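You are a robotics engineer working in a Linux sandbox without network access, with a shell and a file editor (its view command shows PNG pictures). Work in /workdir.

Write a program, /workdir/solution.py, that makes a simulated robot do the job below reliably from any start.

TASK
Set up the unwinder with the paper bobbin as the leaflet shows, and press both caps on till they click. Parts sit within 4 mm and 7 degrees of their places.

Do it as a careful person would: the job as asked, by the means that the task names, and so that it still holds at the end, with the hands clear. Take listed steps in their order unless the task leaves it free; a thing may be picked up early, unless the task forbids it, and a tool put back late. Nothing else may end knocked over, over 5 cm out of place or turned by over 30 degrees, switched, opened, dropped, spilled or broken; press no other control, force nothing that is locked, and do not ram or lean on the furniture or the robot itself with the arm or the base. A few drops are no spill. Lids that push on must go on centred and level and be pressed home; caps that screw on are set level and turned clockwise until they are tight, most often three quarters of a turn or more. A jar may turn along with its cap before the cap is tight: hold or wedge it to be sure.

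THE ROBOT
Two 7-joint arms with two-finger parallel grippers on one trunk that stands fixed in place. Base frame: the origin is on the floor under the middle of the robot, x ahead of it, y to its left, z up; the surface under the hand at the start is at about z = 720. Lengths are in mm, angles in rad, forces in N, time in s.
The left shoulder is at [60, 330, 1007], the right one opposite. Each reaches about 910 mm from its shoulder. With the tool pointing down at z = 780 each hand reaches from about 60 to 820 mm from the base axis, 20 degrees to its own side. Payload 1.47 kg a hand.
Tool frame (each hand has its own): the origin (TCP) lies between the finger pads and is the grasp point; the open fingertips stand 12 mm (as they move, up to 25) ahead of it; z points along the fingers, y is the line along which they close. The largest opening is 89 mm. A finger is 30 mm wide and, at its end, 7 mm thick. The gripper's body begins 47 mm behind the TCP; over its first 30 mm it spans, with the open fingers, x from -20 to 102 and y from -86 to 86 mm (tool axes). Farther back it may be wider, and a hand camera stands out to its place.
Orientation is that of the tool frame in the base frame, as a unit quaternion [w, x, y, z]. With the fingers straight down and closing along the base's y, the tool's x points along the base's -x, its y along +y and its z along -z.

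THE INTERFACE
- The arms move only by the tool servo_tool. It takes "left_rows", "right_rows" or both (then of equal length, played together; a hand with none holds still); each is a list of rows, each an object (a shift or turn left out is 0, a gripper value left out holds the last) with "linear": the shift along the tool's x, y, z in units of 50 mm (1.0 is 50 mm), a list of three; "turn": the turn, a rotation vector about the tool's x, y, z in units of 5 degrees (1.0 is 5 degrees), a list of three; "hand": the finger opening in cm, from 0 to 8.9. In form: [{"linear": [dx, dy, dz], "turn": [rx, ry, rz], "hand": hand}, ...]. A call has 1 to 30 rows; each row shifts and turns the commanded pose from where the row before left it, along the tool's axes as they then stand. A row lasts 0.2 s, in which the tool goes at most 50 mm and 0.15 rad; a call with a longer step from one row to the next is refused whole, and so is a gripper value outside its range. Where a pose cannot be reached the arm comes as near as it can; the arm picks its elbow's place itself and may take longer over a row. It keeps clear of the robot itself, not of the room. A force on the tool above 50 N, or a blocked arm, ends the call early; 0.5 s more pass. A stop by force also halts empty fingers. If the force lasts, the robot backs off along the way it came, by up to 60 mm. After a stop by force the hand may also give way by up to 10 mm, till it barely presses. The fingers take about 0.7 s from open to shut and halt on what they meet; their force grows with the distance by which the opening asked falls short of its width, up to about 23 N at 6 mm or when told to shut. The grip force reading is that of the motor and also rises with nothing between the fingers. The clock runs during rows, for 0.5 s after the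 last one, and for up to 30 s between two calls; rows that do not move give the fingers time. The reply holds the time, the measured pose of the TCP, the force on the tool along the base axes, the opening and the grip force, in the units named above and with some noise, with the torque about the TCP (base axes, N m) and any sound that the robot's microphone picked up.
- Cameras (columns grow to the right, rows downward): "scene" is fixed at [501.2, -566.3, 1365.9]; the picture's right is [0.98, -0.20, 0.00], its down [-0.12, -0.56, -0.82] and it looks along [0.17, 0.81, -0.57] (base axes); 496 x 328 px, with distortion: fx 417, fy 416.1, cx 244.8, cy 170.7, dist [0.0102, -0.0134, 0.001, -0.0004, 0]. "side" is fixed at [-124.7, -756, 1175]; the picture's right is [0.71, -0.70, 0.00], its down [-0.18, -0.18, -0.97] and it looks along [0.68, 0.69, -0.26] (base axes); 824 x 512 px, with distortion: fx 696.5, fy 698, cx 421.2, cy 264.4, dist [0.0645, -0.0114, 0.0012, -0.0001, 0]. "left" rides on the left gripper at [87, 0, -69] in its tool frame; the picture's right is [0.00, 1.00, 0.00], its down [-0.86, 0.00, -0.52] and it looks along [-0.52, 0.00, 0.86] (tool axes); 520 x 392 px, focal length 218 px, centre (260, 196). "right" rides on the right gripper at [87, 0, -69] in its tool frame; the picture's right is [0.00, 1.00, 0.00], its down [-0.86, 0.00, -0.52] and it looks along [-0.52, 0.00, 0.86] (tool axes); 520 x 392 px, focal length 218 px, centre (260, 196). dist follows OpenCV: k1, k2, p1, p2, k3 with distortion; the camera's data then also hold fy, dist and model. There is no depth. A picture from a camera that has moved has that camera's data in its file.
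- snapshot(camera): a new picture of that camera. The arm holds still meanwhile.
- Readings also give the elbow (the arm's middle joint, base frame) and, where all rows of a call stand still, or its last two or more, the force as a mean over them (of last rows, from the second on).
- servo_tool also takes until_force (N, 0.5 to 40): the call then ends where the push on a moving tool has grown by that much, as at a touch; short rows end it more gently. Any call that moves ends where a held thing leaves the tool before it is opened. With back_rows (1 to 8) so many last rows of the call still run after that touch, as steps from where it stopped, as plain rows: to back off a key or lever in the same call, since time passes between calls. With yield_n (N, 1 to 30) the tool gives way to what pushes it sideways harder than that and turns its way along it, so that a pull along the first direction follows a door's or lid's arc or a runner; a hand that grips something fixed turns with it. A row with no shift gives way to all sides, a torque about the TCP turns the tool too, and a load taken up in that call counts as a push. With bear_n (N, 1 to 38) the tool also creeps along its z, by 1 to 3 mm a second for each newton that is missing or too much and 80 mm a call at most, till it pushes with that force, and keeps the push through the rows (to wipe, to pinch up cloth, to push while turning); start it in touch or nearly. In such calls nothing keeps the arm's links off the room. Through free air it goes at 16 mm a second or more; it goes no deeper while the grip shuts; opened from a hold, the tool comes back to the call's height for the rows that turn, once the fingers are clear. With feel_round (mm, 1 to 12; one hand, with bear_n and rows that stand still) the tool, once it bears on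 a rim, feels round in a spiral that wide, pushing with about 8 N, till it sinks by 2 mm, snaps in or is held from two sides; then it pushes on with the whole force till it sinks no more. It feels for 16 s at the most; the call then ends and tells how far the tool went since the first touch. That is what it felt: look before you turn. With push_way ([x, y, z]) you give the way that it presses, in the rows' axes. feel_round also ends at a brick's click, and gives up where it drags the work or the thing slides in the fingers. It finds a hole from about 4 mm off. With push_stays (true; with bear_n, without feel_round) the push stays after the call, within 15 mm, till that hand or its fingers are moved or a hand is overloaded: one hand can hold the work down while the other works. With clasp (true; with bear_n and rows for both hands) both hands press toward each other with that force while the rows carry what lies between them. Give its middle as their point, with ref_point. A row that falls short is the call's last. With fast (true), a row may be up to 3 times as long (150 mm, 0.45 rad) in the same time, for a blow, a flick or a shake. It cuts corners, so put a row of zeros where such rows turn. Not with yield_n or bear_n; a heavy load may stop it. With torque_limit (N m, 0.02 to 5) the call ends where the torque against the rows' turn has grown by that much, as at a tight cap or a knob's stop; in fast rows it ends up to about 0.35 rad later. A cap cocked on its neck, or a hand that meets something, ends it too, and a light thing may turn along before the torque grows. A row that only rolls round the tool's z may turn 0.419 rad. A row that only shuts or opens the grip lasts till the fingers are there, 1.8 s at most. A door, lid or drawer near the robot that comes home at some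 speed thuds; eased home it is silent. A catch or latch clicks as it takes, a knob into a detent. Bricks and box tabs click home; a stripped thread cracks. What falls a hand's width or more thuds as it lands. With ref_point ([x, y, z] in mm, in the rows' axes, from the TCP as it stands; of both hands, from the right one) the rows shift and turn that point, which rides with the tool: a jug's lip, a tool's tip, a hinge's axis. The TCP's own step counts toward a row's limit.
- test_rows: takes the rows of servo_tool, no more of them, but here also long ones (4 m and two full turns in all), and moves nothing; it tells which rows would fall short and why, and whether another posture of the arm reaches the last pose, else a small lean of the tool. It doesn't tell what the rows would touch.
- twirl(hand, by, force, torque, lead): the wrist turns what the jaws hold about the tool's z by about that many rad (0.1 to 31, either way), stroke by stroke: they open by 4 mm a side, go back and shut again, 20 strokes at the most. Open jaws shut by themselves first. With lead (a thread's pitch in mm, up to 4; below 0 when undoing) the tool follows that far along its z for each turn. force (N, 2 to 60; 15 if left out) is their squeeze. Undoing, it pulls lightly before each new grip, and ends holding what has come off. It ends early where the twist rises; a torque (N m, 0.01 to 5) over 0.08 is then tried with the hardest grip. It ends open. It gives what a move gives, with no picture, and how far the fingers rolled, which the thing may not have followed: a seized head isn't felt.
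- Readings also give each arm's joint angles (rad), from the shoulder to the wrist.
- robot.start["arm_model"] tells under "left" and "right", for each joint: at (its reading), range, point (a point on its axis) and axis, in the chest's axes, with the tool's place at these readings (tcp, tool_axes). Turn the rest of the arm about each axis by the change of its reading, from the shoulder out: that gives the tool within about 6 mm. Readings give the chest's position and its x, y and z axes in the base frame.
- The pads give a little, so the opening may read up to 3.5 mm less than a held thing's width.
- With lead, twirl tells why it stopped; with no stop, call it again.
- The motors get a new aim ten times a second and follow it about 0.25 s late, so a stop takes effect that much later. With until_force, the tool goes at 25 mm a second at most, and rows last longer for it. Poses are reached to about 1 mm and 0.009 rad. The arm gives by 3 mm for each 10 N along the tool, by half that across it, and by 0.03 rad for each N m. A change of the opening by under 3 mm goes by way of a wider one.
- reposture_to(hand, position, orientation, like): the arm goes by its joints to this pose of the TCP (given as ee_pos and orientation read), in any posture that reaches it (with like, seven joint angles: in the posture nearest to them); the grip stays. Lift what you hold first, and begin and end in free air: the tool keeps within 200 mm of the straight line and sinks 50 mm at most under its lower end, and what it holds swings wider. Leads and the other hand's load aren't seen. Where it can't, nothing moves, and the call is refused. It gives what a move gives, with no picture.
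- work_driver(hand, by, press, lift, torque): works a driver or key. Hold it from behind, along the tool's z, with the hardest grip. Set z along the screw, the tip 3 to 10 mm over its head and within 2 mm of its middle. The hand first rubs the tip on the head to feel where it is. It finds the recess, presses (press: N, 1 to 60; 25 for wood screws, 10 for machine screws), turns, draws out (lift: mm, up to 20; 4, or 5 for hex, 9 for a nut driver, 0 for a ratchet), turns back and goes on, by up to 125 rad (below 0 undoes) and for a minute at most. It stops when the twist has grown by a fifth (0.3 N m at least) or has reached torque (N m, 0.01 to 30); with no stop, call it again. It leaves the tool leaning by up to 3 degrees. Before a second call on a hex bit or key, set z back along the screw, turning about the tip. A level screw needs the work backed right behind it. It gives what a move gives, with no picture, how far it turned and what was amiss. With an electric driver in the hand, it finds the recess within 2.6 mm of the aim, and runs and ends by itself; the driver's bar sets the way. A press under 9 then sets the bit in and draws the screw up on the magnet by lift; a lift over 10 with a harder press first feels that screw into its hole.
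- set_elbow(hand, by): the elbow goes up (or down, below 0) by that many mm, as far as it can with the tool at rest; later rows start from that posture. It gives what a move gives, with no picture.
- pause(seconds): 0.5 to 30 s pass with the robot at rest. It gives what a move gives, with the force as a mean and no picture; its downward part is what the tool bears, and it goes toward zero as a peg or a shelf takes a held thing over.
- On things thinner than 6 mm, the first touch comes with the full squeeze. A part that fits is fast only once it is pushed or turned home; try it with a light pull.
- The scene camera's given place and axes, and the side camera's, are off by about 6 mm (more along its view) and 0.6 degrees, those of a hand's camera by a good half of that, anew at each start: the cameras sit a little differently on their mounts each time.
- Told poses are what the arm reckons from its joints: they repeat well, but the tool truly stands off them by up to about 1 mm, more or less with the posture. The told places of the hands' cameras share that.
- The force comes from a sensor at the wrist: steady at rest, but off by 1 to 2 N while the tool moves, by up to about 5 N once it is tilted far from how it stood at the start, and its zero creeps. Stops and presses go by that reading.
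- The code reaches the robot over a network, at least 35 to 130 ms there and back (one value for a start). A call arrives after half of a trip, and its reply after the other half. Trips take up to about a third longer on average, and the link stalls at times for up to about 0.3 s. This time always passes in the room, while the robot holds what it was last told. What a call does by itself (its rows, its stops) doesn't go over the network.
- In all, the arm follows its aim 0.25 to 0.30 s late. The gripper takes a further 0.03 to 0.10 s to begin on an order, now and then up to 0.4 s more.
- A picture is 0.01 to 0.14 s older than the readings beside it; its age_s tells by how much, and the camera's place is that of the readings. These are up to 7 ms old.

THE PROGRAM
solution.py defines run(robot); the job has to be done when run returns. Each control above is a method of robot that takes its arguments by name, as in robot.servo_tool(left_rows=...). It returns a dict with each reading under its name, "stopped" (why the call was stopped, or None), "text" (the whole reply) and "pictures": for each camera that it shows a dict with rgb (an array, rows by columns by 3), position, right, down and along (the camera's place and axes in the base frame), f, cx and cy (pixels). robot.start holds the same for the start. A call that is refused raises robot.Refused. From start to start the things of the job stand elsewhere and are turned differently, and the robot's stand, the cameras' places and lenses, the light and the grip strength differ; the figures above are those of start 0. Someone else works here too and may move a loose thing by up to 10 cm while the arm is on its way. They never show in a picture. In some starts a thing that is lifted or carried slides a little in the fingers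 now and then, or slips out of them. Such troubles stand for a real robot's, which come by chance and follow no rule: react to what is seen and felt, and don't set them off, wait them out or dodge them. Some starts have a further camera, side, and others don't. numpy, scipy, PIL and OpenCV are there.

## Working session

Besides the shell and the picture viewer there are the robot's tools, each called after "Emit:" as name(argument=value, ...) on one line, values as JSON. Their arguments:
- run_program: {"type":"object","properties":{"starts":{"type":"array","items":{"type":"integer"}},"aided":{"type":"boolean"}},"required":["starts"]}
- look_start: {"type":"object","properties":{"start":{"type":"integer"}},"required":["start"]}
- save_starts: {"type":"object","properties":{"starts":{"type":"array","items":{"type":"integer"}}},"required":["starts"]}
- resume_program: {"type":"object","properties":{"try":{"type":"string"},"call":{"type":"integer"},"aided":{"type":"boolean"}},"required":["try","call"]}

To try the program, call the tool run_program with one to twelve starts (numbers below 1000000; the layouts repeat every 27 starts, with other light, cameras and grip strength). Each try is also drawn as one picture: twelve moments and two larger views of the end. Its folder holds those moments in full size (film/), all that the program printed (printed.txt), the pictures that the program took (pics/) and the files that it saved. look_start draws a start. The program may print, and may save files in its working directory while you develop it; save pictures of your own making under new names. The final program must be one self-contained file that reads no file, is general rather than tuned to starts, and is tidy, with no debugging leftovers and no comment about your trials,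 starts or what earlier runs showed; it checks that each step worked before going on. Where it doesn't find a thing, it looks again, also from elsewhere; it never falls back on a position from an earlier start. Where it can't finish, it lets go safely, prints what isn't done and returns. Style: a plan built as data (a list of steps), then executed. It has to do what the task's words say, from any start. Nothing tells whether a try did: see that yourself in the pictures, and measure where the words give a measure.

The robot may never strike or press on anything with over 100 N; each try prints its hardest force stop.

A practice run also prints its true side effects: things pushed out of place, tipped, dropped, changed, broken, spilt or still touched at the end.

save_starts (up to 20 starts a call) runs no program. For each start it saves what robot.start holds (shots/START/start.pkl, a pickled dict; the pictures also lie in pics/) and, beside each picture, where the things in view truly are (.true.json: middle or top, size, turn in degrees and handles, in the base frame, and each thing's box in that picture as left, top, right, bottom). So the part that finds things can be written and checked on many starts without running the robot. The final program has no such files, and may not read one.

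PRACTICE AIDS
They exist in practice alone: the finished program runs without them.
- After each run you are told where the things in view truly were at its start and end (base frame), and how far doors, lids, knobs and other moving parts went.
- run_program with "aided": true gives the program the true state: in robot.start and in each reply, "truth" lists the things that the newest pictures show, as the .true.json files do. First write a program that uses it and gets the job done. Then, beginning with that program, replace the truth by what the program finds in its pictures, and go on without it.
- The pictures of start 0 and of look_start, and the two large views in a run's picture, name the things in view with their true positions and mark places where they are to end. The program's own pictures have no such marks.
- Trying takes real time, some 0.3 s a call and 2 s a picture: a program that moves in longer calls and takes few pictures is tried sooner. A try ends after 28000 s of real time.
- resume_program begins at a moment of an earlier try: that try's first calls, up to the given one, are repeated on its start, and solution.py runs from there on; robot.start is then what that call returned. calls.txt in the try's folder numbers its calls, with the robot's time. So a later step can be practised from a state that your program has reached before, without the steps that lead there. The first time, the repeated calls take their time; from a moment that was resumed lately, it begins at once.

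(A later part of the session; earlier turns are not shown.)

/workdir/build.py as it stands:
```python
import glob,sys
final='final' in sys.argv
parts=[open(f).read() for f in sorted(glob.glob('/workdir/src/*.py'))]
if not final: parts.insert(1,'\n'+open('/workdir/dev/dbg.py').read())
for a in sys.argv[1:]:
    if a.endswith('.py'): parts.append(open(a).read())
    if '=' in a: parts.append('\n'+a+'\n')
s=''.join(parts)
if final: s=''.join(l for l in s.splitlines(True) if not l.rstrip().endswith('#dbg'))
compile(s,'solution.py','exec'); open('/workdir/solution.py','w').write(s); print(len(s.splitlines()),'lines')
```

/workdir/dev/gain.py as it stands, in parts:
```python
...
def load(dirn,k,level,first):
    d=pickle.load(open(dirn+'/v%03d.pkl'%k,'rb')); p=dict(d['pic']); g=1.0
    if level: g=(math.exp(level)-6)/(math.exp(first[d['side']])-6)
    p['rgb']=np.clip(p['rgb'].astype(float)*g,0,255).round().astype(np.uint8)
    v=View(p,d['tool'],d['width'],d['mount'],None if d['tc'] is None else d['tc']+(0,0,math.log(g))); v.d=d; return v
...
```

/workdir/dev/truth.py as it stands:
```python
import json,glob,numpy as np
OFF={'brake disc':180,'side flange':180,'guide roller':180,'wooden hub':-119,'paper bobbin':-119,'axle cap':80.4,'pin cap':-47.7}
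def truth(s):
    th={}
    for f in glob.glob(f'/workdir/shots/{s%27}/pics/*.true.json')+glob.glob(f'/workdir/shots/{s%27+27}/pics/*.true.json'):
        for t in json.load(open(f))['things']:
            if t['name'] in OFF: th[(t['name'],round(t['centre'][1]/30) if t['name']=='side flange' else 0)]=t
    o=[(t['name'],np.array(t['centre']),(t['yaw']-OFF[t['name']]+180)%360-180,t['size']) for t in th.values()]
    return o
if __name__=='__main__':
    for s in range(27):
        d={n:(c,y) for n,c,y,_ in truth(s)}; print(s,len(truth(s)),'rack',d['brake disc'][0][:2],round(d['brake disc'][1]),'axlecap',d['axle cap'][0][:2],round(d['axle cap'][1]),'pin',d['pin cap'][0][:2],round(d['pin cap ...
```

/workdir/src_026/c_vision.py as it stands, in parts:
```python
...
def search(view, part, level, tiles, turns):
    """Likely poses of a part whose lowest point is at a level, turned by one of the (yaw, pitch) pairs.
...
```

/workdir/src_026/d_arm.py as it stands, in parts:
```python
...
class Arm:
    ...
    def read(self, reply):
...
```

```bash
cd /workdir; cat > dev/drops.py <<'EOF'
import glob,re,sys,numpy as np
def vec(l): return np.array([float(x) for x in re.search(r'\[(.*?)\]',l).group(1).replace(',',' ').split()])
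rows=[]
for f in sorted(glob.glob('runs/0*/log.txt')):
    if int(f[5:8])<int(sys.argv[1]): continue
    L=open(f).read().split('\n'); sy=None; part=None
    for i,l in enumerate(L):
        if ' stand left' in l: sy=vec(l)[1]
        m=re.search(r'hover (.*?) (left|right)',l)
        if m: part=m.group(1)
        if 'TROUBLE' in l and ('on purpose' in l or 'slipped' in l or 'not between' in l):
            prev=[x for x in L[:i] if '   . ' in x]
            d=[x for x in L[max(0,i-4):i] if 'DROP' in x]
            p=vec(prev[-1])
            if p[2]<800 and not d: continue
            end=None
            for x in L[i+1:]:
                if ('examine '+part) in x:
                    q=float(re.search(r'\] ([\d.]+)',x).group(1))
                    if q>0.3: end=vec(x); break
                if 'GIVE UP' in x: end=x[7:]; break
                if 'gripped' in x or ('seated' in x and float(x.split()[-1])>0.35): end='?'; break
            rows.append((part,f[5:-8],'%s'%(d[0].split()[-2:] if d else 'real'),(p-(705,sy,720)).round(),(end-(705,sy,720,0,0)).round() if isinstance(end,np.ndarray) else end))
np.set_printoptions(suppress=True)
for r in sorted(rows,key=lambda r:r[0]): print(r[0][:9].ljust(9),r[1].ljust(13),r[2].replace("'","").ljust(9),str(r[3]).replace('.','').ljust(17),str(r[4]).replace('.',''))
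EOF
python3 dev/drops.py 12
```

```text
axle cap  018_start111  [4, 14]   [  18 -240  105]  [  40 -320   17   10   90]
axle cap  024_start122  real      [ -10 -111  116]  GIVE UP the axle cap was not found
axle cap  024_start123  [0, 3]    [ -13 -117  120]  [  24 -137    9   -3   90]
axle cap  024_start125  [8, 12]   [  -7 -110  120]  [-37 -99   9 -48 -90]
axle cap  024_start126  [11, 14]  [  -6 -109  119]  [  24 -178    9   30   90]
axle cap  024_start127  [0, 8]    [ -27 -171  103]  [ -31 -187   23  -25    0]
axle cap  024_start128  [0, 3]    [ -14 -111  117]  [134 -74   9  67 -90]
axle cap  026_start0    [0, 3]    [   0 -115  124]  [   6  -65    9 -167  -90]
axle cap  026_start126  [11, 14]  [  -8 -114  120]  GIVE UP the axle cap was not found
axle cap  026_start128  [0, 3]    [ -14 -111  119]  [ 27 -56   9 140  90]
axle cap  026_start131  [13, 14]  [  -8 -110  119]  [ 16 -83   9 -26 -90]
axle cap  027_start0    [0, 3]    [   3 -115  119]  [-40 -35  15 154   0]
axle cap  027_start130  [9, 10]   [ -12 -110  122]  [  24 -118    9  172   90]
brake dis 012_start2    real      [-16 -96 169]     ?
brake dis 012_start24   real      [-17 -97 173]     None
brake dis 013_start18   real      [-87 140 116]     None
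brake dis 015_start13   real      [-14 -97 151]     [  1 -97  24  -1  -0]
brake dis 015_start13   real      [-38 -97  85]     [ 33 -98  24  -0   0]
brake dis 015_start2    real      [-12 -95 152]     [  2 -95  24   0  -0]
brake dis 016_start2    real      [-14 -96 151]     [  2 -98  24  -0  -0]
brake dis 017_start102  real      [-94 235 206]     [-95 272  32  -2  -0]
brake dis 017_start107  real      [-12 212 107]     [   5  183   20 -176   72]
brake dis 018_start113  [11, 21]  [-27  -4 204]     [-16  95   4  23  90]
brake dis 018_start115  [12, 19]  [-17 -72 204]     [205  20   4 -90  90]
brake dis 024_start127  [0, 3]    [-19 -99 150]     [ -1 -59   4 -40  90]
brake dis 026_start0    [0, 3]    [ -5 -99 150]     [ -2 -57   4 140  90]
brake dis 026_start128  real      [-98 226  81]     [-90 226  32   2   0]
brake dis 026_start131  [14, 19]  [-16 -97 182]     [ -2 -62  24  -4  -0]
brake dis 027_start0    [0, 3]    [  -5 -100  152]  [ -1 -60   5 127  90]
guide rol 016_start2    real      [-80  87 179]     [ -4 129  12 160   0]
guide rol 017_start110  real      [-81  86 180]     [-27 123  12 -20  -0]
guide rol 018_start102  [4, 22]   [-138  176  143]  [-150  231   20    3    0]
guide rol 018_start106  [22, 26]  [-68 203 168]     [-47 279  22 -12   4]
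guide rol 018_start107  [4, 24]   [-59 163 191]     [-52 211  20   4  -0]
guide rol 018_start111  [9, 24]   [-97  76 168]     [-93 136  12 175  -0]
guide rol 020_start206  real      [-43 220 192]     [-39 237  20 156   0]
guide rol 020_start206  real      [-41 234  88]     [-40 233  20 156   0]
guide rol 024_start120  [13, 27]  [-85  17 181]     [-18 178  18 -17  14]
guide rol 024_start123  [0, 3]    [ -99 -125   94]  [  -5 -126   12    5    0]
guide rol 026_start129  [0, 3]    [-109 -123   94]  [ -72 -106   12   -4    0]
guide rol 026_start131  [0, 3]    [-110 -121   91]  [  32 -126   12  178    0]
guide rol 027_start130  [18, 19]  [-101 -121   78]  [143 -84  12   8  -0]
paper bob 012_start0    real      [ -83 -350  291]  None
paper bob 018_start102  [1, 8]    [  31 -164  147]  [  97 -221   58  -23    0]
paper bob 018_start104  [1, 10]   [ -18 -220  146]  [   8 -288   58  -15    0]
paper bob 018_start107  [0, 6]    [ -27 -148  146]  [ -18 -182   58   -0   -0]
paper bob 018_start112  [5, 8]    [ -27 -114  143]  [  16  -99   54 -178   28]
paper bob 018_start117  [6, 10]   [ -20 -115  148]  [  11 -176   50    1   -0]
paper bob 024_start120  [0, 3]    [ -10 -114  148]  [   4 -112   50    1   -0]
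paper bob 026_start0    [5, 26]   [-98 137 278]     [-90 160  50 -25  -0]
paper bob 026_start130  [0, 3]    [ -31 -116  144]  [ -28 -182   36  -24   84]
paper bob 026_start131  [0, 3]    [ -17 -117  144]  [  16 -111   50   -0   -0]
paper bob 026_start132  [0, 3]    [ -11 -115  149]  [   4 -110   57   -0   -4]
paper bob 027_start0    [2, 12]   [ -26 -238  145]  [ -11 -292   50    1   -0]
paper bob 027_start130  [0, 3]    [ -32 -117  144]  [   1 -114   50    0   -0]
paper bob 027_start132  [0, 3]    [ -12 -115  148]  [   5 -110   57    3   -3]
pin cap   015_start24   real      [-105 -187  109]  [ -91 -233   16  -76   90]
pin cap   016_start24   real      [ -99 -135   82]  [ -68 -209   16 -114   90]
pin cap   016_start24   real      [ -85 -139   84]  [-80 -59  10  87   0]
pin cap   018_start102  [5, 8]    [-101 -106   80]  [ -75 -136   10   -3    0]
pin cap   018_start104  [3, 12]   [-125 -223   82]  [-131 -284   18   -9   -0]
pin cap   018_start112  [0, 3]    [-115 -146   48]  [ -86 -159   10  -53    0]
pin cap   018_start113  [3, 12]   [ -75 -208   84]  [ -49 -256   18   -7    0]
pin cap   018_start113  real      [-101 -108   83]  [-62 -38   8 121  90]
pin cap   018_start117  [0, 4]    [-114 -148   47]  [-113 -179    8   60   90]
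pin cap   020_start211  real      [ -99 -109   83]  [ -13 -594   10  174    0]
pin cap   024_start120  [10, 12]  [-101 -106   81]  [ -67 -143    8   81   90]
pin cap   024_start124  [0, 3]    [ -98 -110   83]  GIVE UP the pin cap was not found
pin cap   026_start131  [0, 3]    [ -92 -111   82]  [   5 -229   10  -46    0]
side flan 012_start11   real      [ 49 282 150]     ?
side flan 012_start13   real      [ 12 211 236]     ?
side flan 012_start2    real      [ 35 212 211]     ?
side flan 015_start13   real      [ 28 141 161]     [ 52 144  68   5  -0]
side flan 015_start2    real      [ 44 203 300]     [ 90 262  67 -28   0]
side flan 016_start16   real      [ 46 209 294]     [ 73 242  68 -24  -0]
side flan 016_start16   real      [-22 -96 170]     [148 -97  60  -0   0]
side flan 017_start102  real      [-22 -96 173]     [ -3 -93  58 179   4]
side flan 017_start102  real      [ -42 -400  146]  [ -35 -469    4 -145   90]
side flan 017_start102  real      [  23 -256  161]  [  36 -362    9  163   86]
side flan 017_start102  real      [  15 -391  124]  [  20 -377    4 -169   90]
side flan 018_start102  real      [-22 304 280]     [ -2 304  68  -2   0]
side flan 018_start104  [6, 23]   [ 16  93 257]     [ 66  98  10 -15  85]
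side flan 018_start107  [5, 21]   [ 44  89 256]     [  91   98   12 -110   83]
side flan 018_start107  real      [ 72 252 160]     [ 92 253  68   3   0]
side flan 018_start111  real      [  4  67 258]     [ 30 104  12 -17  90]
side flan 018_start111  real      [ 26 142  80]     [ 31 106  12  -1  90]
side flan 018_start111  real      [-138  127  104]  [-39 105   9   2  86]
side flan 018_start111  real      [-68 101 128]     [ -34  120    4 -127   90]
side flan 018_start111  real      [-72 140 103]     [-35  97  12  -3  90]
side flan 018_start111  real      [-26 -99 162]     [ -83 -179    5  111   90]
side flan 018_start114  [10, 19]  [-17 -73 258]     GIVE UP the side flange was not found
side flan 018_start117  [16, 21]  [-23 -95 196]     [ -11 -177    4 -113   90]
side flan 018_start117  real      [ -98 -172   89]  [  43 -208   12   -6   90]
side flan 018_start117  real      [  25 -272  206]  [ -40 -212   10   -4   85]
side flan 018_start117  real      [ -34 -196  167]  [ -72 -196    9   -7   86]
side flan 020_start200  real      [-23 -96 168]     [ -1 -95  60  -0  -0]
side flan 020_start203  real      [-22 -97 169]     GIVE UP the side flange was not found
side flan 020_start211  real      [-21 -97 170]     [  0 -97  60   0   0]
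side flan 024_start122  [0, 3]    [-24 -99 169]     [ -1 -96  60   0   0]
side flan 024_start123  [20, 23]  [-22 -96 153]     [ -2 -98  60  -0  -0]
side flan 024_start125  [0, 3]    [ -24 -101  169]  [  -2  -95   60 -180    0]
side flan 026_start0    [6, 23]   [ 10  97 258]     [ 40 147  60 -26  -0]
side flan 026_start128  real      [-21  12 294]     [  2 100  60   0  -0]
side flan 026_start129  [3, 27]   [-21 304 292]     [  1 386  10   2  86]
side flan 026_start132  [11, 21]  [-17 -51 257]     [ 73 -59  12 -77  82]
side flan 026_start132  [11, 26]  [-18  51 292]     [ 18  93  12 -49  90]
side flan 027_start0    [6, 23]   [ 10  97 258]     [  5 109   9   5  86]
side flan 027_start0    real      [  6 388 138]     [ 46 360   9 -29  86]
side flan 027_start0    real      [ 61 263 160]     [ 81 253  68 -29   0]
side flan 027_start132  [11, 21]  [-18 -50 256]     [119 -61   5 166  90]
side flan 027_start132  [11, 26]  [-19  51 294]     [-1 94 13 11 90]
wooden hu 012_start7    real      [ -75 -190  150]  ?
wooden hu 017_start111  real      [  -4 -117  115]  GIVE UP the wooden hub was not found
wooden hu 018_start104  [1, 10]   [ -77 -202   95]  [-117 -253   26  166    0]
wooden hu 018_start113  [2, 8]    [  -9 -152  105]  [ -15 -200   26  -16   -0]
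wooden hu 018_start116  [0, 3]    [ -84 -135   46]  [ -79 -139   18  -39    0]
wooden hu 018_start118  [3, 9]    [ -35 -123  120]  ?
wooden hu 020_start202  real      [  -4 -117  115]  [-207   68   18  -61    0]
wooden hu 024_start120  [0, 3]    [  -6 -117  116]  [ 186 -164   18  178   -0]
wooden hu 024_start121  [0, 3]    [   5 -116  116]  [ 182 -130   18 -178   -0]
wooden hu 024_start126  [8, 12]   [  -5 -115  116]  [ -9 -47  18  91  -0]
wooden hu 026_start126  [8, 12]   [  -5 -114  116]  [ 154 -124   18    4   -0]
wooden hu 026_start133  [2, 8]    [  -8 -135  107]  GIVE UP the wooden hub was not found
```

```bash
cd /workdir; cat dev/mos.py dev/lib.py; for r in 026_start126 024_start124 024_start122 020_start211; do echo == $r; tac runs/$r/log.txt | awk '/TROUBLE/{print; exit} {print}' | tac | grep -v "    \. " | sed 's/array//g' | cut -c1-190 | awk '/view/{printf "%s ", $3; next}{print}' ; done
```

```text
# mos.py run n n n ... : mosaic of views
import sys,glob,pickle
from PIL import Image
d=sorted(glob.glob('/workdir/runs/%s*'%sys.argv[1]))[0]; ns=list(map(int,sys.argv[2:]))
cols=3 if len(ns)>4 else 2
W=Image.new('RGB',(520*cols,392*((len(ns)+cols-1)//cols)))
for k,n in enumerate(ns): W.paste(Image.fromarray(pickle.load(open(d+'/v%03d.pkl'%n,'rb'))['pic']['rgb'][...,:3]),((k%cols)*520,(k//cols)*392))
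W.save('/workdir/m1.png')
import glob,pickle,time,sys
sys.path.insert(0,'/workdir/dev')
exec(''.join(open(f).read() for f in sorted(glob.glob('/workdir/src/*.py'))))
def note(*a): pass
from truth import truth
from PIL import Image
np.set_printoptions(precision=2,suppress=True,linewidth=170)
def pose_of(st,h):
    T=shift(*st[h+'_ee_pos']); T[:3,:3]=Rotation.from_quat(st[h+'_orientation'],scalar_first=True).as_matrix(); return T
def oldview(f,mount=MOUNT):
    d=pickle.load(open(f,'rb')); h,p=list(d['pictures'].items())[0]
    v=View(p,pose_of(d['state'],h),d['state'][h+'_gripper_width'],mount); v.rgb=p['rgb']; return v
def overlay(v,items,sc=3,im=None):
    if im is None: im=cv2.resize(v.rgb,None,fx=sc,fy=sc,interpolation=cv2.INTER_CUBIC)
    for solid,pose in items:
        seen=inverse(v.camera)@pose
        for p in v.project(carry(seen,outline_points(v,solid,seen,3)[0])):
            cv2.circle(im,tuple(np.clip(((p+.5)*sc-.5)*16,-1e5,1e5).astype(int)),14,(255,0,255),-1,cv2.LINE_AA,4)
    return im
PARTS={p.name:p for p in (DISC,FLANGE,HUB,BOBBIN,AXLE_CAP,ROLLER,PIN_CAP)}

def view(run,n):
    d=pickle.load(open(sorted(glob.glob(f'/workdir/runs/{run}*'))[0]+'/v%03d.pkl'%n,'rb'))
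    v=View(d['pic'],d['tool'],d['width'],d['mount'],d['tc']); v.rgb=d['pic']['rgb']; v.d=d; return v
== 026_start126
 542.2 TROUBLE dropped on purpose
 543.2 route 0.0 45.0
67  549.9 seated axle cap [0. 0. 0.] [0. 0. 0.] 0.0
68  556.1 seated axle cap [-0.2 -2.4 -0.1] [-0.1 -0.  -0.1] 0.01
69  561.0 seated axle cap [ 0. -0.  0.] [-14.  -0.  -0.] 0.01
70  565.6   cand axle cap (([891.9,  77. , 742.6,  77.8,  29. ]), 0.22) (([608.3,  75.1, 739. , -51.5,  -0. ]), 0.07)
71 72 73 74  592.7 examine axle cap 4 [890.7  64.3 735.  148.    0. ] 0.17 true [154.4  48.6   2. ] 0 [0.02, 0.1, 0.0, -0.08]
75  603.5   cand axle cap (([ 728.4,  125.7,  737.6, -117. ,   70. ]), 0.0) (([608.4, 123.1, 739. , -81. ,   0. ]), 0.0)
76  613.8   cand axle cap (([ 797.6, -543.9,  737. ,  111.3,   67.3]), 0.16) (([ 793.1, -513.7,  740.2,   31.8,   51. ]), 0.15)
77 78 79 80  637.8 examine axle cap 4 [ 795.3 -530.7  742.8 -173.5    0. ] 0.11 true [ -10.9 -638.6   -5.8] 0 [0.0, 0.08, 0.0, -0.07]
81 82 83 84  668.6 examine axle cap 4 [ 791.8 -496.4  735.  -173.3    0. ] 0.12 true [ -12.3 -604.     2. ] 0 [0.0, 0.0, 0.0, -0.0]
85  680.7   cand axle cap (([889.3, 235.7, 741.6, -21.5,  27. ]), 0.46) (([920.4, 190.5, 741.6, -98.6,  50.6]), 0.32)
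86 87 88  713.5 examine axle cap 3 [884.4 214.1 742.8   8.9   0. ] 0.23 true [-165.5  -84.5   -5.8] 0 [-0.0, -0.0, 0.05]
89 90  734.9 examine axle cap 2 [881.4 213.  736.8  83.1 -90. ] 0.11 true [179.9  -0.2  31.7] 0 [0.12, 0.11]
91  741.3   cand axle cap (([738.5, -21.8, 741.4,  54. ,  25. ]), 0.0)
92  748.2   cand axle cap (([888.8, 203.5, 741.4,  27.7,  21.7]), 0.34) (([899. , 231.1, 741.4, 171. ,  26.3]), 0.2)
93 94 95 96  773.9 examine axle cap 4 [ 886.6  198.6  742.8 -178.7    0. ] 0.19 true [154.7  90.2  -5.8] 0 [-0.0, 0.0, 0.02, 0.02]
97  783.6   cand axle cap (([828.7, 585. , 740.1, -40.4,  49.1]), 0.08) (([788.6, 582.5, 741.2, -38. ,  26.8]), 0.08) (([623.8, 579.6, 741.2, -31.1,  26.1]), 0.07)
98  790.6 spots 240 61 8
99 100  796.5 hover axle cap left [  6.5 -41.5   8.9] 0.0 [882.5 217.7 746.2  10.2  -2.9] [-1.8  3.6  3.4] [-2.9 -0.   1.3] 0.14 true [-166.2  -83.9  -13.4] (0, 0, 0)
 796.5 hollow [-0.004, 0.0]
101 102 103  820.1 examine axle cap 3 [880.4 212.1 744.1 -81.    4.5] 0.21 true [  82.8 -161.4    5.8] 0 [-0.0, 0.01, 0.0]
104  828.4   cand axle cap (([741. , -21.8, 741.4,  54. ,  25. ]), 0.0) (([716. , -19.3, 740.5, 162. ,  50. ]), 0.0)
105  835.5   cand axle cap (([888.2, 204.4, 740. ,  48.2,  48.5]), 0.42) (([ 897.9,  231.9,  741.1, -179.4,   23.2]), 0.08)
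106 107 108 109  861.7 examine axle cap 4 [879.  212.9 735.  -82.9   0. ] 0.21 true [  89.  -157.3    2. ] 0 [-0.0, -0.0, 0.0, 0.0]
110  872.2   cand axle cap (([725.9, 125.7, 741.4,  81. ,  25. ]), 0.0)
111  879.0   cand axle cap (([572.5, 258.4, 740.3,  -8.7,  50.2]), 0.0)
112  888.0   cand axle cap (([ 901.1,   70.8,  741.6, -109. ,   22.7]), 0.21) (([607.9,  73.7, 740.8, -63.7,  21.1]), 0.08)
113 114 115 116  913.7 examine axle cap 4 [889.8  73.9 736.8  11.   90. ] 0.14 true [ -76.5    0.2 -139.3] 0 [-0.03, 0.26, -0.09, 0.08]
117  928.9   cand axle cap (([893.4, 225.2, 742.6, 123.1,  26.9]), 0.48) (([922. , 191. , 742.3, -92. ,  52.6]), 0.32)
118 119 120  961.9 examine axle cap 3 [880.2 211.3 742.8 -84.5  -0. ] 0.25 true [  91.9 -155.6   -5.8] 0 [-0.0, 0.01, 0.0]
121 122  983.3 not arrived [ 0.7 -2.9  7.9] [ 0.4 -0.4 -0.8]
 984.3 examine axle cap 2 [885.1 215.5 736.8 117.4 -90. ] 0.08 true [ 61.   -0.2 177. ] 0 [0.09, -0.0]
123  994.3   cand axle cap (([ 798.9, -529.2,  741.2,  -85.1,   16.9]), 0.22) (([ 791.1, -494.7,  741.1,  135.7,   51.2]), 0.13) (([ 772.2, -541.7,  742.1,  -33.7,   28.3]), 0.1)
124 125 126 127 1018.4 examine axle cap 4 [ 802.2 -539.2  739.4  -82.2    9.1] 0.1 true [-647.2   18.8  -22.4] 0 [-0.0, -0.0, 0.0, -0.0]
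128 1034.1 spots -30 24 8
129 130 1041.6 hover axle cap left [  4.  -41.8   5.5] 0.0 [882.  215.6 742.8  75.   -0. ] [ 1.9  4.4 -0. ] [  0.   -0.  -20.4] 0.13 true [ 145.1 -114.5   -5.8] (0, 0, 0)
1041.6 hollow [0.003, 0.001]
131 132 133 1065.0 not arrived [ 1.1 -0.3  2.9] [ 0.1 -0.3 -0.6]
134 1065.0 examine axle cap 4 [878.4 212.4 735.  -81.   -0. ] 0.24 true [  83.5 -159.4    2. ] 0 [0.0, 0.02, 0.0, -0.0]
135 1074.7   cand axle cap (([738.5, -21.8, 741.4,  54. ,  25. ]), 0.0)
136 1082.3   cand axle cap (([725.9, 125.7, 741.4,  81. ,  25. ]), 0.0)
137 1088.9   cand axle cap (([887.9, 205.1, 740.6, -98.8,  58.2]), 0.33) (([ 892.6,  232.3,  740.4, -176. ,   24.2]), 0.13)
138 139 140 141 1114.7 examine axle cap 4 [879.2 211.9 750.5 -79.1  -1.4] 0.22 true [  77.7 -162.4  -16.8] 0 [0.0, 0.02, -0.0, 0.0]
142 1129.7   cand axle cap (([893. ,  62. , 740.9, -68. ,  49. ]), 0.27) (([608.3,  73.8, 740.7, -64.7,  24. ]), 0.11)
143 144 145 146 1156.8 examine axle cap 4 [892.6  48.8 742.8 104.8  -0. ] 0.17 true [ 94.8 139.   -5.8] 0 [-0.0, 0.07, -0.0, 0.0]
147 1168.1   cand axle cap (([777.1, 580.2, 740.1, -39.1,  48.1]), 0.1) (([827.2, 584.5, 739.6, -38.7,  47.3]), 0.07) (([621.9, 578.2, 741.2, -32.6,  28.5]), 0.06)
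148 1178.0   cand axle cap (([892. , 240.8, 739. , 102.6,  73.7]), 0.41) (([ 921.8,  207.3,  742.4, -115. ,   22.9]), 0.26)
149 150 151 1209.5 examine axle cap 3 [880.7 209.8 742.8 -83.1  -0. ] 0.22 true [  86.3 -158.2   -5.8] 0 [-0.0, 0.01, 0.0]
152 153 154 1236.0 examine axle cap 3 [ 885.9  212.8  740.5 -126.6   49. ] 0.12 true [174.6 -40.5  50.9] 0 [0.01, -0.01, 0.03]
155 1246.5   cand axle cap (([ 779.4, -536.9,  740.8,  -80.4,   21.1]), 0.23)
156 157 158 159 1270.6 examine axle cap 4 [ 791.9 -497.7  735.  -173.8   -0. ] 0.12 true [  -7.3 -605.4    2. ] 0 [0.0, 0.05, 0.0, 0.01]
160 1285.1 spots 240 61 8
161 162 1292.5 hover axle cap left [  6.6 -41.5   9. ] 0.0 [883.  215.2 742.8  74.8   0. ] [4.7 2.8 7.8] [ -0.    0.  -24.2] 0.13 true [ 145.4 -115.    -5.8] (0, 0, 0)
1292.5 hollow [0.004, 0.002]
163 164 165 1316.8 not arrived [ 2.3 -0.5  9.8] [ 0.1 -0.7 -0.7]
1317.9 examine axle cap 3 [ 876.6  217.2  742.8 -175.6   -0. ] 0.19 true [150.9 100.9  -5.8] 0 [-0.0, 0.0, 0.03]
1322.7 refused
166 1326.2   cand axle cap (([738.5, -21.8, 741.4,  54. ,  25. ]), 0.0)
167 1334.0   cand axle cap (([890.1, 204.2, 736.8,  63.3,  63.5]), 0.31) (([903.1, 228.8, 739. ,  -1.9,  -0. ]), 0.16)
168 169 170 1360.3 examine axle cap 3 [879.7 212.  742.8 -82.4   0. ] 0.19 true [  86.9 -158.5   -5.8] 0 [-0.0, 0.01, 0.0]
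171 172 173 1387.7 examine axle cap 3 [884.6 216.9 742.8   4.3   0. ] 0.2 true [-158.6 -100.3   -5.8] 0 [-0.0, -0.0, 0.06]
174 1395.7   cand axle cap (([725.9, 125.7, 741.4,  81. ,  25. ]), 0.0)
175 1402.4   cand axle cap (([621.9, 579.1, 741.7, -29.8,  25.8]), 0.07) (([569.5, 578. , 741.5, -34.6,  25.2]), 0.04) (([519.6, 569.8, 741.6,   1.3,  28.6]), 0.04)
176 1411.1   cand axle cap (([ 900.7,   70.6,  741.5, -111. ,   22.1]), 0.25) (([608.6,  74. , 741. , -62.1,  25.5]), 0.09)
177 1421.2 refused
178 179 180 1437.2 examine axle cap 4 [889.2  74.8 742.8 148.2   0. ] 0.15 true [147.8  56.2  -5.8] 0 [-0.0, 0.02, -0.03, 0.0]
181 1452.4   cand axle cap (([892.7, 241.3, 739.2,  99.7,  71.4]), 0.45) (([ 919.6,  206.6,  741.8, -105.3,   26.3]), 0.37)
182 183 184 1481.7 refused
1484.8 examine axle cap 3 [884.5 212.3 742.8  12.9  -0. ] 0.16 true [-170.6  -71.1   -5.8] 0 [-0.0, -0.0, 0.09]
185 186 187 1513.0 examine axle cap 3 [881.5 212.6 742.8 -83.7   0. ] 0.16 true [  90.6 -158.4   -5.8] 0 [-0.0, 0.0, -0.0]
188 1524.6   cand axle cap (([ 796.6, -544.7,  739. ,    4.9,   -0. ]), 0.2) (([ 792.6, -512.5,  740.4,   29.6,   50.8]), 0.19)
189 190 191 192 1549.5 examine axle cap 4 [ 796.6 -543.2  739.6    7.6    9.5] 0.11 true [  23.6  641.5 -109.7] 0 [0.0, -0.03, -0.0, 0.16]
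193 194 195 196 1583.2 examine axle cap 4 [ 792.1 -497.1  737.7    6.3  -17.7] 0.11 true [ 16.3 576.5 182.5] 0 [-0.01, 0.01, 0.01, -0.0]
1583.2 GIVE UP the axle cap was not found
== 024_start124
 447.8 TROUBLE dropped on purpose
 447.8 route 1.33 45.0
52  453.3 seated pin cap [0. 0. 0.] [0. 0. 0.] 0.0
53  459.7 seated pin cap [-0.2  0.6 -0. ] [13.9 -0.   0.3] 0.0
54  466.2 seated pin cap [-0.1 -9.6 -0. ] [ 0.2  0.  -0. ] 0.02
55  471.8   cand pin cap
56  477.9   cand pin cap
57  483.9   cand pin cap
58  487.9   cand pin cap
59  496.2   cand pin cap
60  500.6   cand pin cap
61  503.5   cand pin cap
 503.5 GIVE UP the pin cap was not found
== 024_start122
 462.2 TROUBLE it slipped out of the fingers
53  464.3 seated axle cap [-0.  -0.2 -0. ] [ 0.  0. -0.] 0.0
54  470.6 seated axle cap [ 0.   0.8 -0. ] [16.8 -0.   1.3] 0.02
55  476.1 seated axle cap [-0.  -0.2 -0. ] [14.  0.  0.] 0.0
56  481.4   cand axle cap (([890.3, 167. , 740.3, -94.1,  45.2]), 0.11) (([602.3, 223.9, 739. ,  91.3,   0. ]), 0.05)
57  490.4   cand axle cap (([728.2, 285.5, 737.6,  27. ,  70. ]), 0.0)
58  502.2   cand axle cap (([ 792.9, -391.4,  740.5,   17.5,   22.4]), 0.16) (([ 788. , -343.6,  739. ,   81.9,    0. ]), 0.15)
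59 60 61 62  527.7 examine axle cap 4 [ 773.6 -354.1  735.   -83.    -0. ] 0.12 true [-163.   197.9    0. ] 90 [-0.0, 0.0, 0.02, -0.0]
63  541.4   cand axle cap (([928.1, 371.7, 739. ,  60.8,  -0. ]), 0.45) (([947.8, 404.3, 739. ,  81.8,   0. ]), 0.32) (([603.2, 305.2, 741.4,  81. ,  25. ]), 0.0)
64 65 66  567.8 examine axle cap 3 [910.6 362.2 742.8 132.    0. ] 0.19 true [-420.2  325.7   -7.8] 90 [0.0, -0.0, -0.0]
67 68  584.1 examine axle cap 2 [928.5 440.5 742.6 -82.3  26.1] 0.12 true [606.2 -57.2   4.5] 90 [0.0, -0.0]
69  590.5   cand axle cap (([738.6, 133. , 741.4,  54. ,  25. ]), 0.0)
70  596.4   cand axle cap (([ 910.5,  366.4,  741.2, -133.8,   50.7]), 0.18) (([903. , 513.3, 741.6,  10.8,  21.5]), 0.12)
71 72 73 74  625.6 examine axle cap 4 [904.1 366.9 735.  -92.   -0. ] 0.2 true [532.9  64.9   0. ] 90 [0.0, 0.0, 0.01, 0.0]
75  637.3   cand axle cap (([719.1, 730.1, 741.7,  31.9,  25.6]), 0.1) (([587.3, 732.8, 741.8,  32.1,  27. ]), 0.09) (([628.3, 734.4, 741.7,  29.9,  25.9]), 0.09)
 637.3 GIVE UP the axle cap was not found
== 020_start211
1185.9 TROUBLE the fingers met something on their way to it
157 158 1203.2 refused it found no way there; nothing moved
159 160 1217.4 examine pin cap 4 [ 691.6 -421.4  732.   173.5    6.9] 0.3 true [nan nan nan] None [-0.0, -0.03, -0.0, 0.04]
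161 1229.0 spots -300 74 8
162 163 1236.7 hover pin cap right [ 8.1 -0.9 83.5] 0.0 [ 692.1 -419.3  730.5   71.7    0. ] [ 0.5  2.1 -1.5] [-3.2 -2.6 78.2] 0.23 true [nan nan nan] (0, 0, 0)
1236.7 hollow [-0.0, -0.0]
1236.7 GIVE UP the pin cap could not be put on
```

```bash
cd /workdir; python3 dev/mos.py 026_start126 70 75 68; cp m1.png m2.png; python3 dev/mos.py 024_start124 55 56 57 58; grep -h "stand left" runs/026_start126/log.txt runs/024_start124/log.txt runs/020_start211/log.txt; python3 - <<'EOF'
import pickle
for r,n in (('024_start124',55),('024_start124',56),('024_start124',57),('026_start126',75)):
    d=pickle.load(open(f'/workdir/runs/{r}/v{n:03d}.pkl','rb')); t=d['truth']; t=t['things'] if isinstance(t,dict) else t
    print(r,n,[(x['name'],x['centre'],x['tilt']) for x in t or [] if 'cap' in x['name']])
EOF
```

```text
  23.7 stand left [704.9 107.2 720.5   0.1] [-2.2  4.  -8.4] 0.93
  22.1 stand left [704.8  56.5 721.4  -0.1] [-0.   1.3  0.5] 0.88
  20.4 stand left [706.3 205.9 721.4  -0.1] [ 2.8  0.8 -0.5] 0.91
024_start124 55 [('axle cap', [705.0, -28.0, 825.0], 90), ('pin cap', [143.0, -35.0, 11.0], 90)]
024_start124 56 [('axle cap', [705.0, -28.0, 825.0], 90), ('pin cap', [143.0, -35.0, 11.0], 90)]
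024_start124 57 [('axle cap', [705.0, -28.0, 825.0], 90), ('pin cap', [143.0, -35.0, 11.0], 90)]
026_start126 75 [('axle cap', [734.0, 105.0, 737.0], 0), ('pin cap', [609.0, -271.0, 739.0], 90)]
```

View /workdir/m2.png

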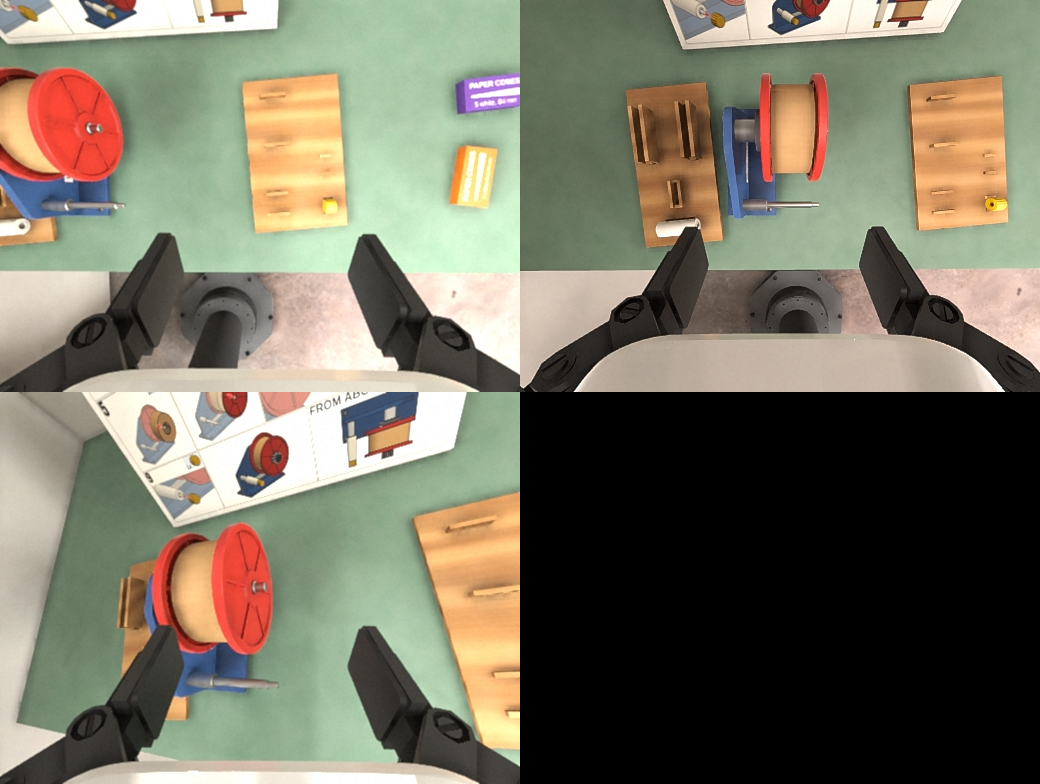

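View /workdir/m1.png

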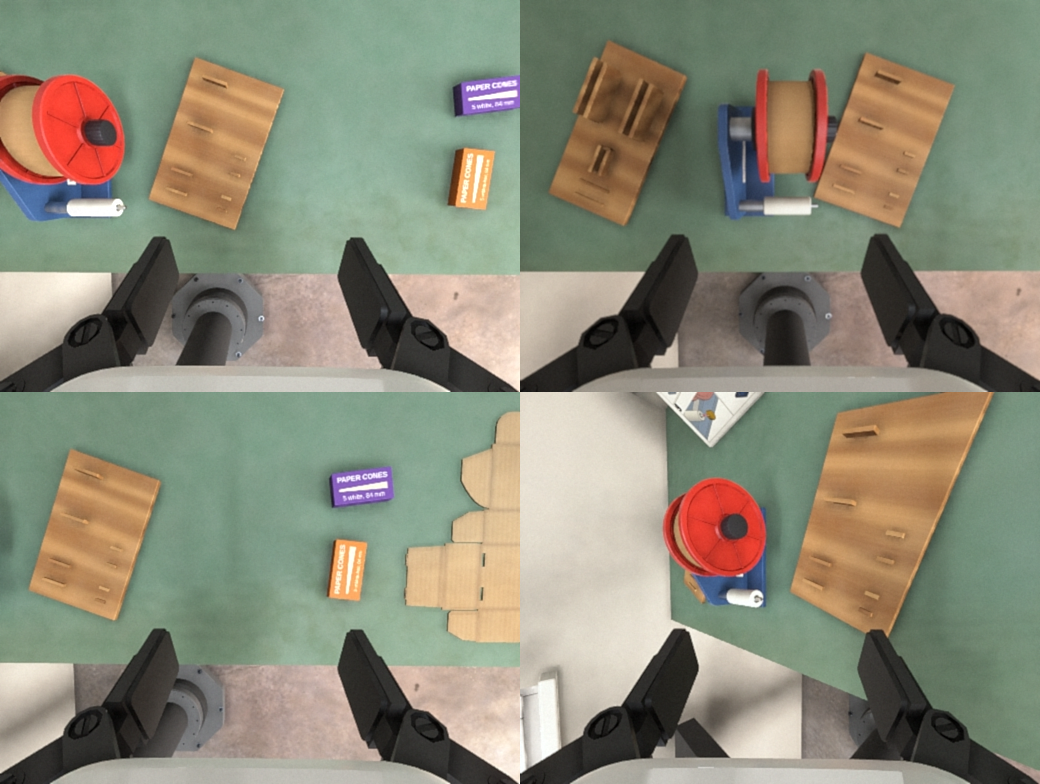

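```bash
cd /workdir; python3 build.py
```

```text
1870 lines
```

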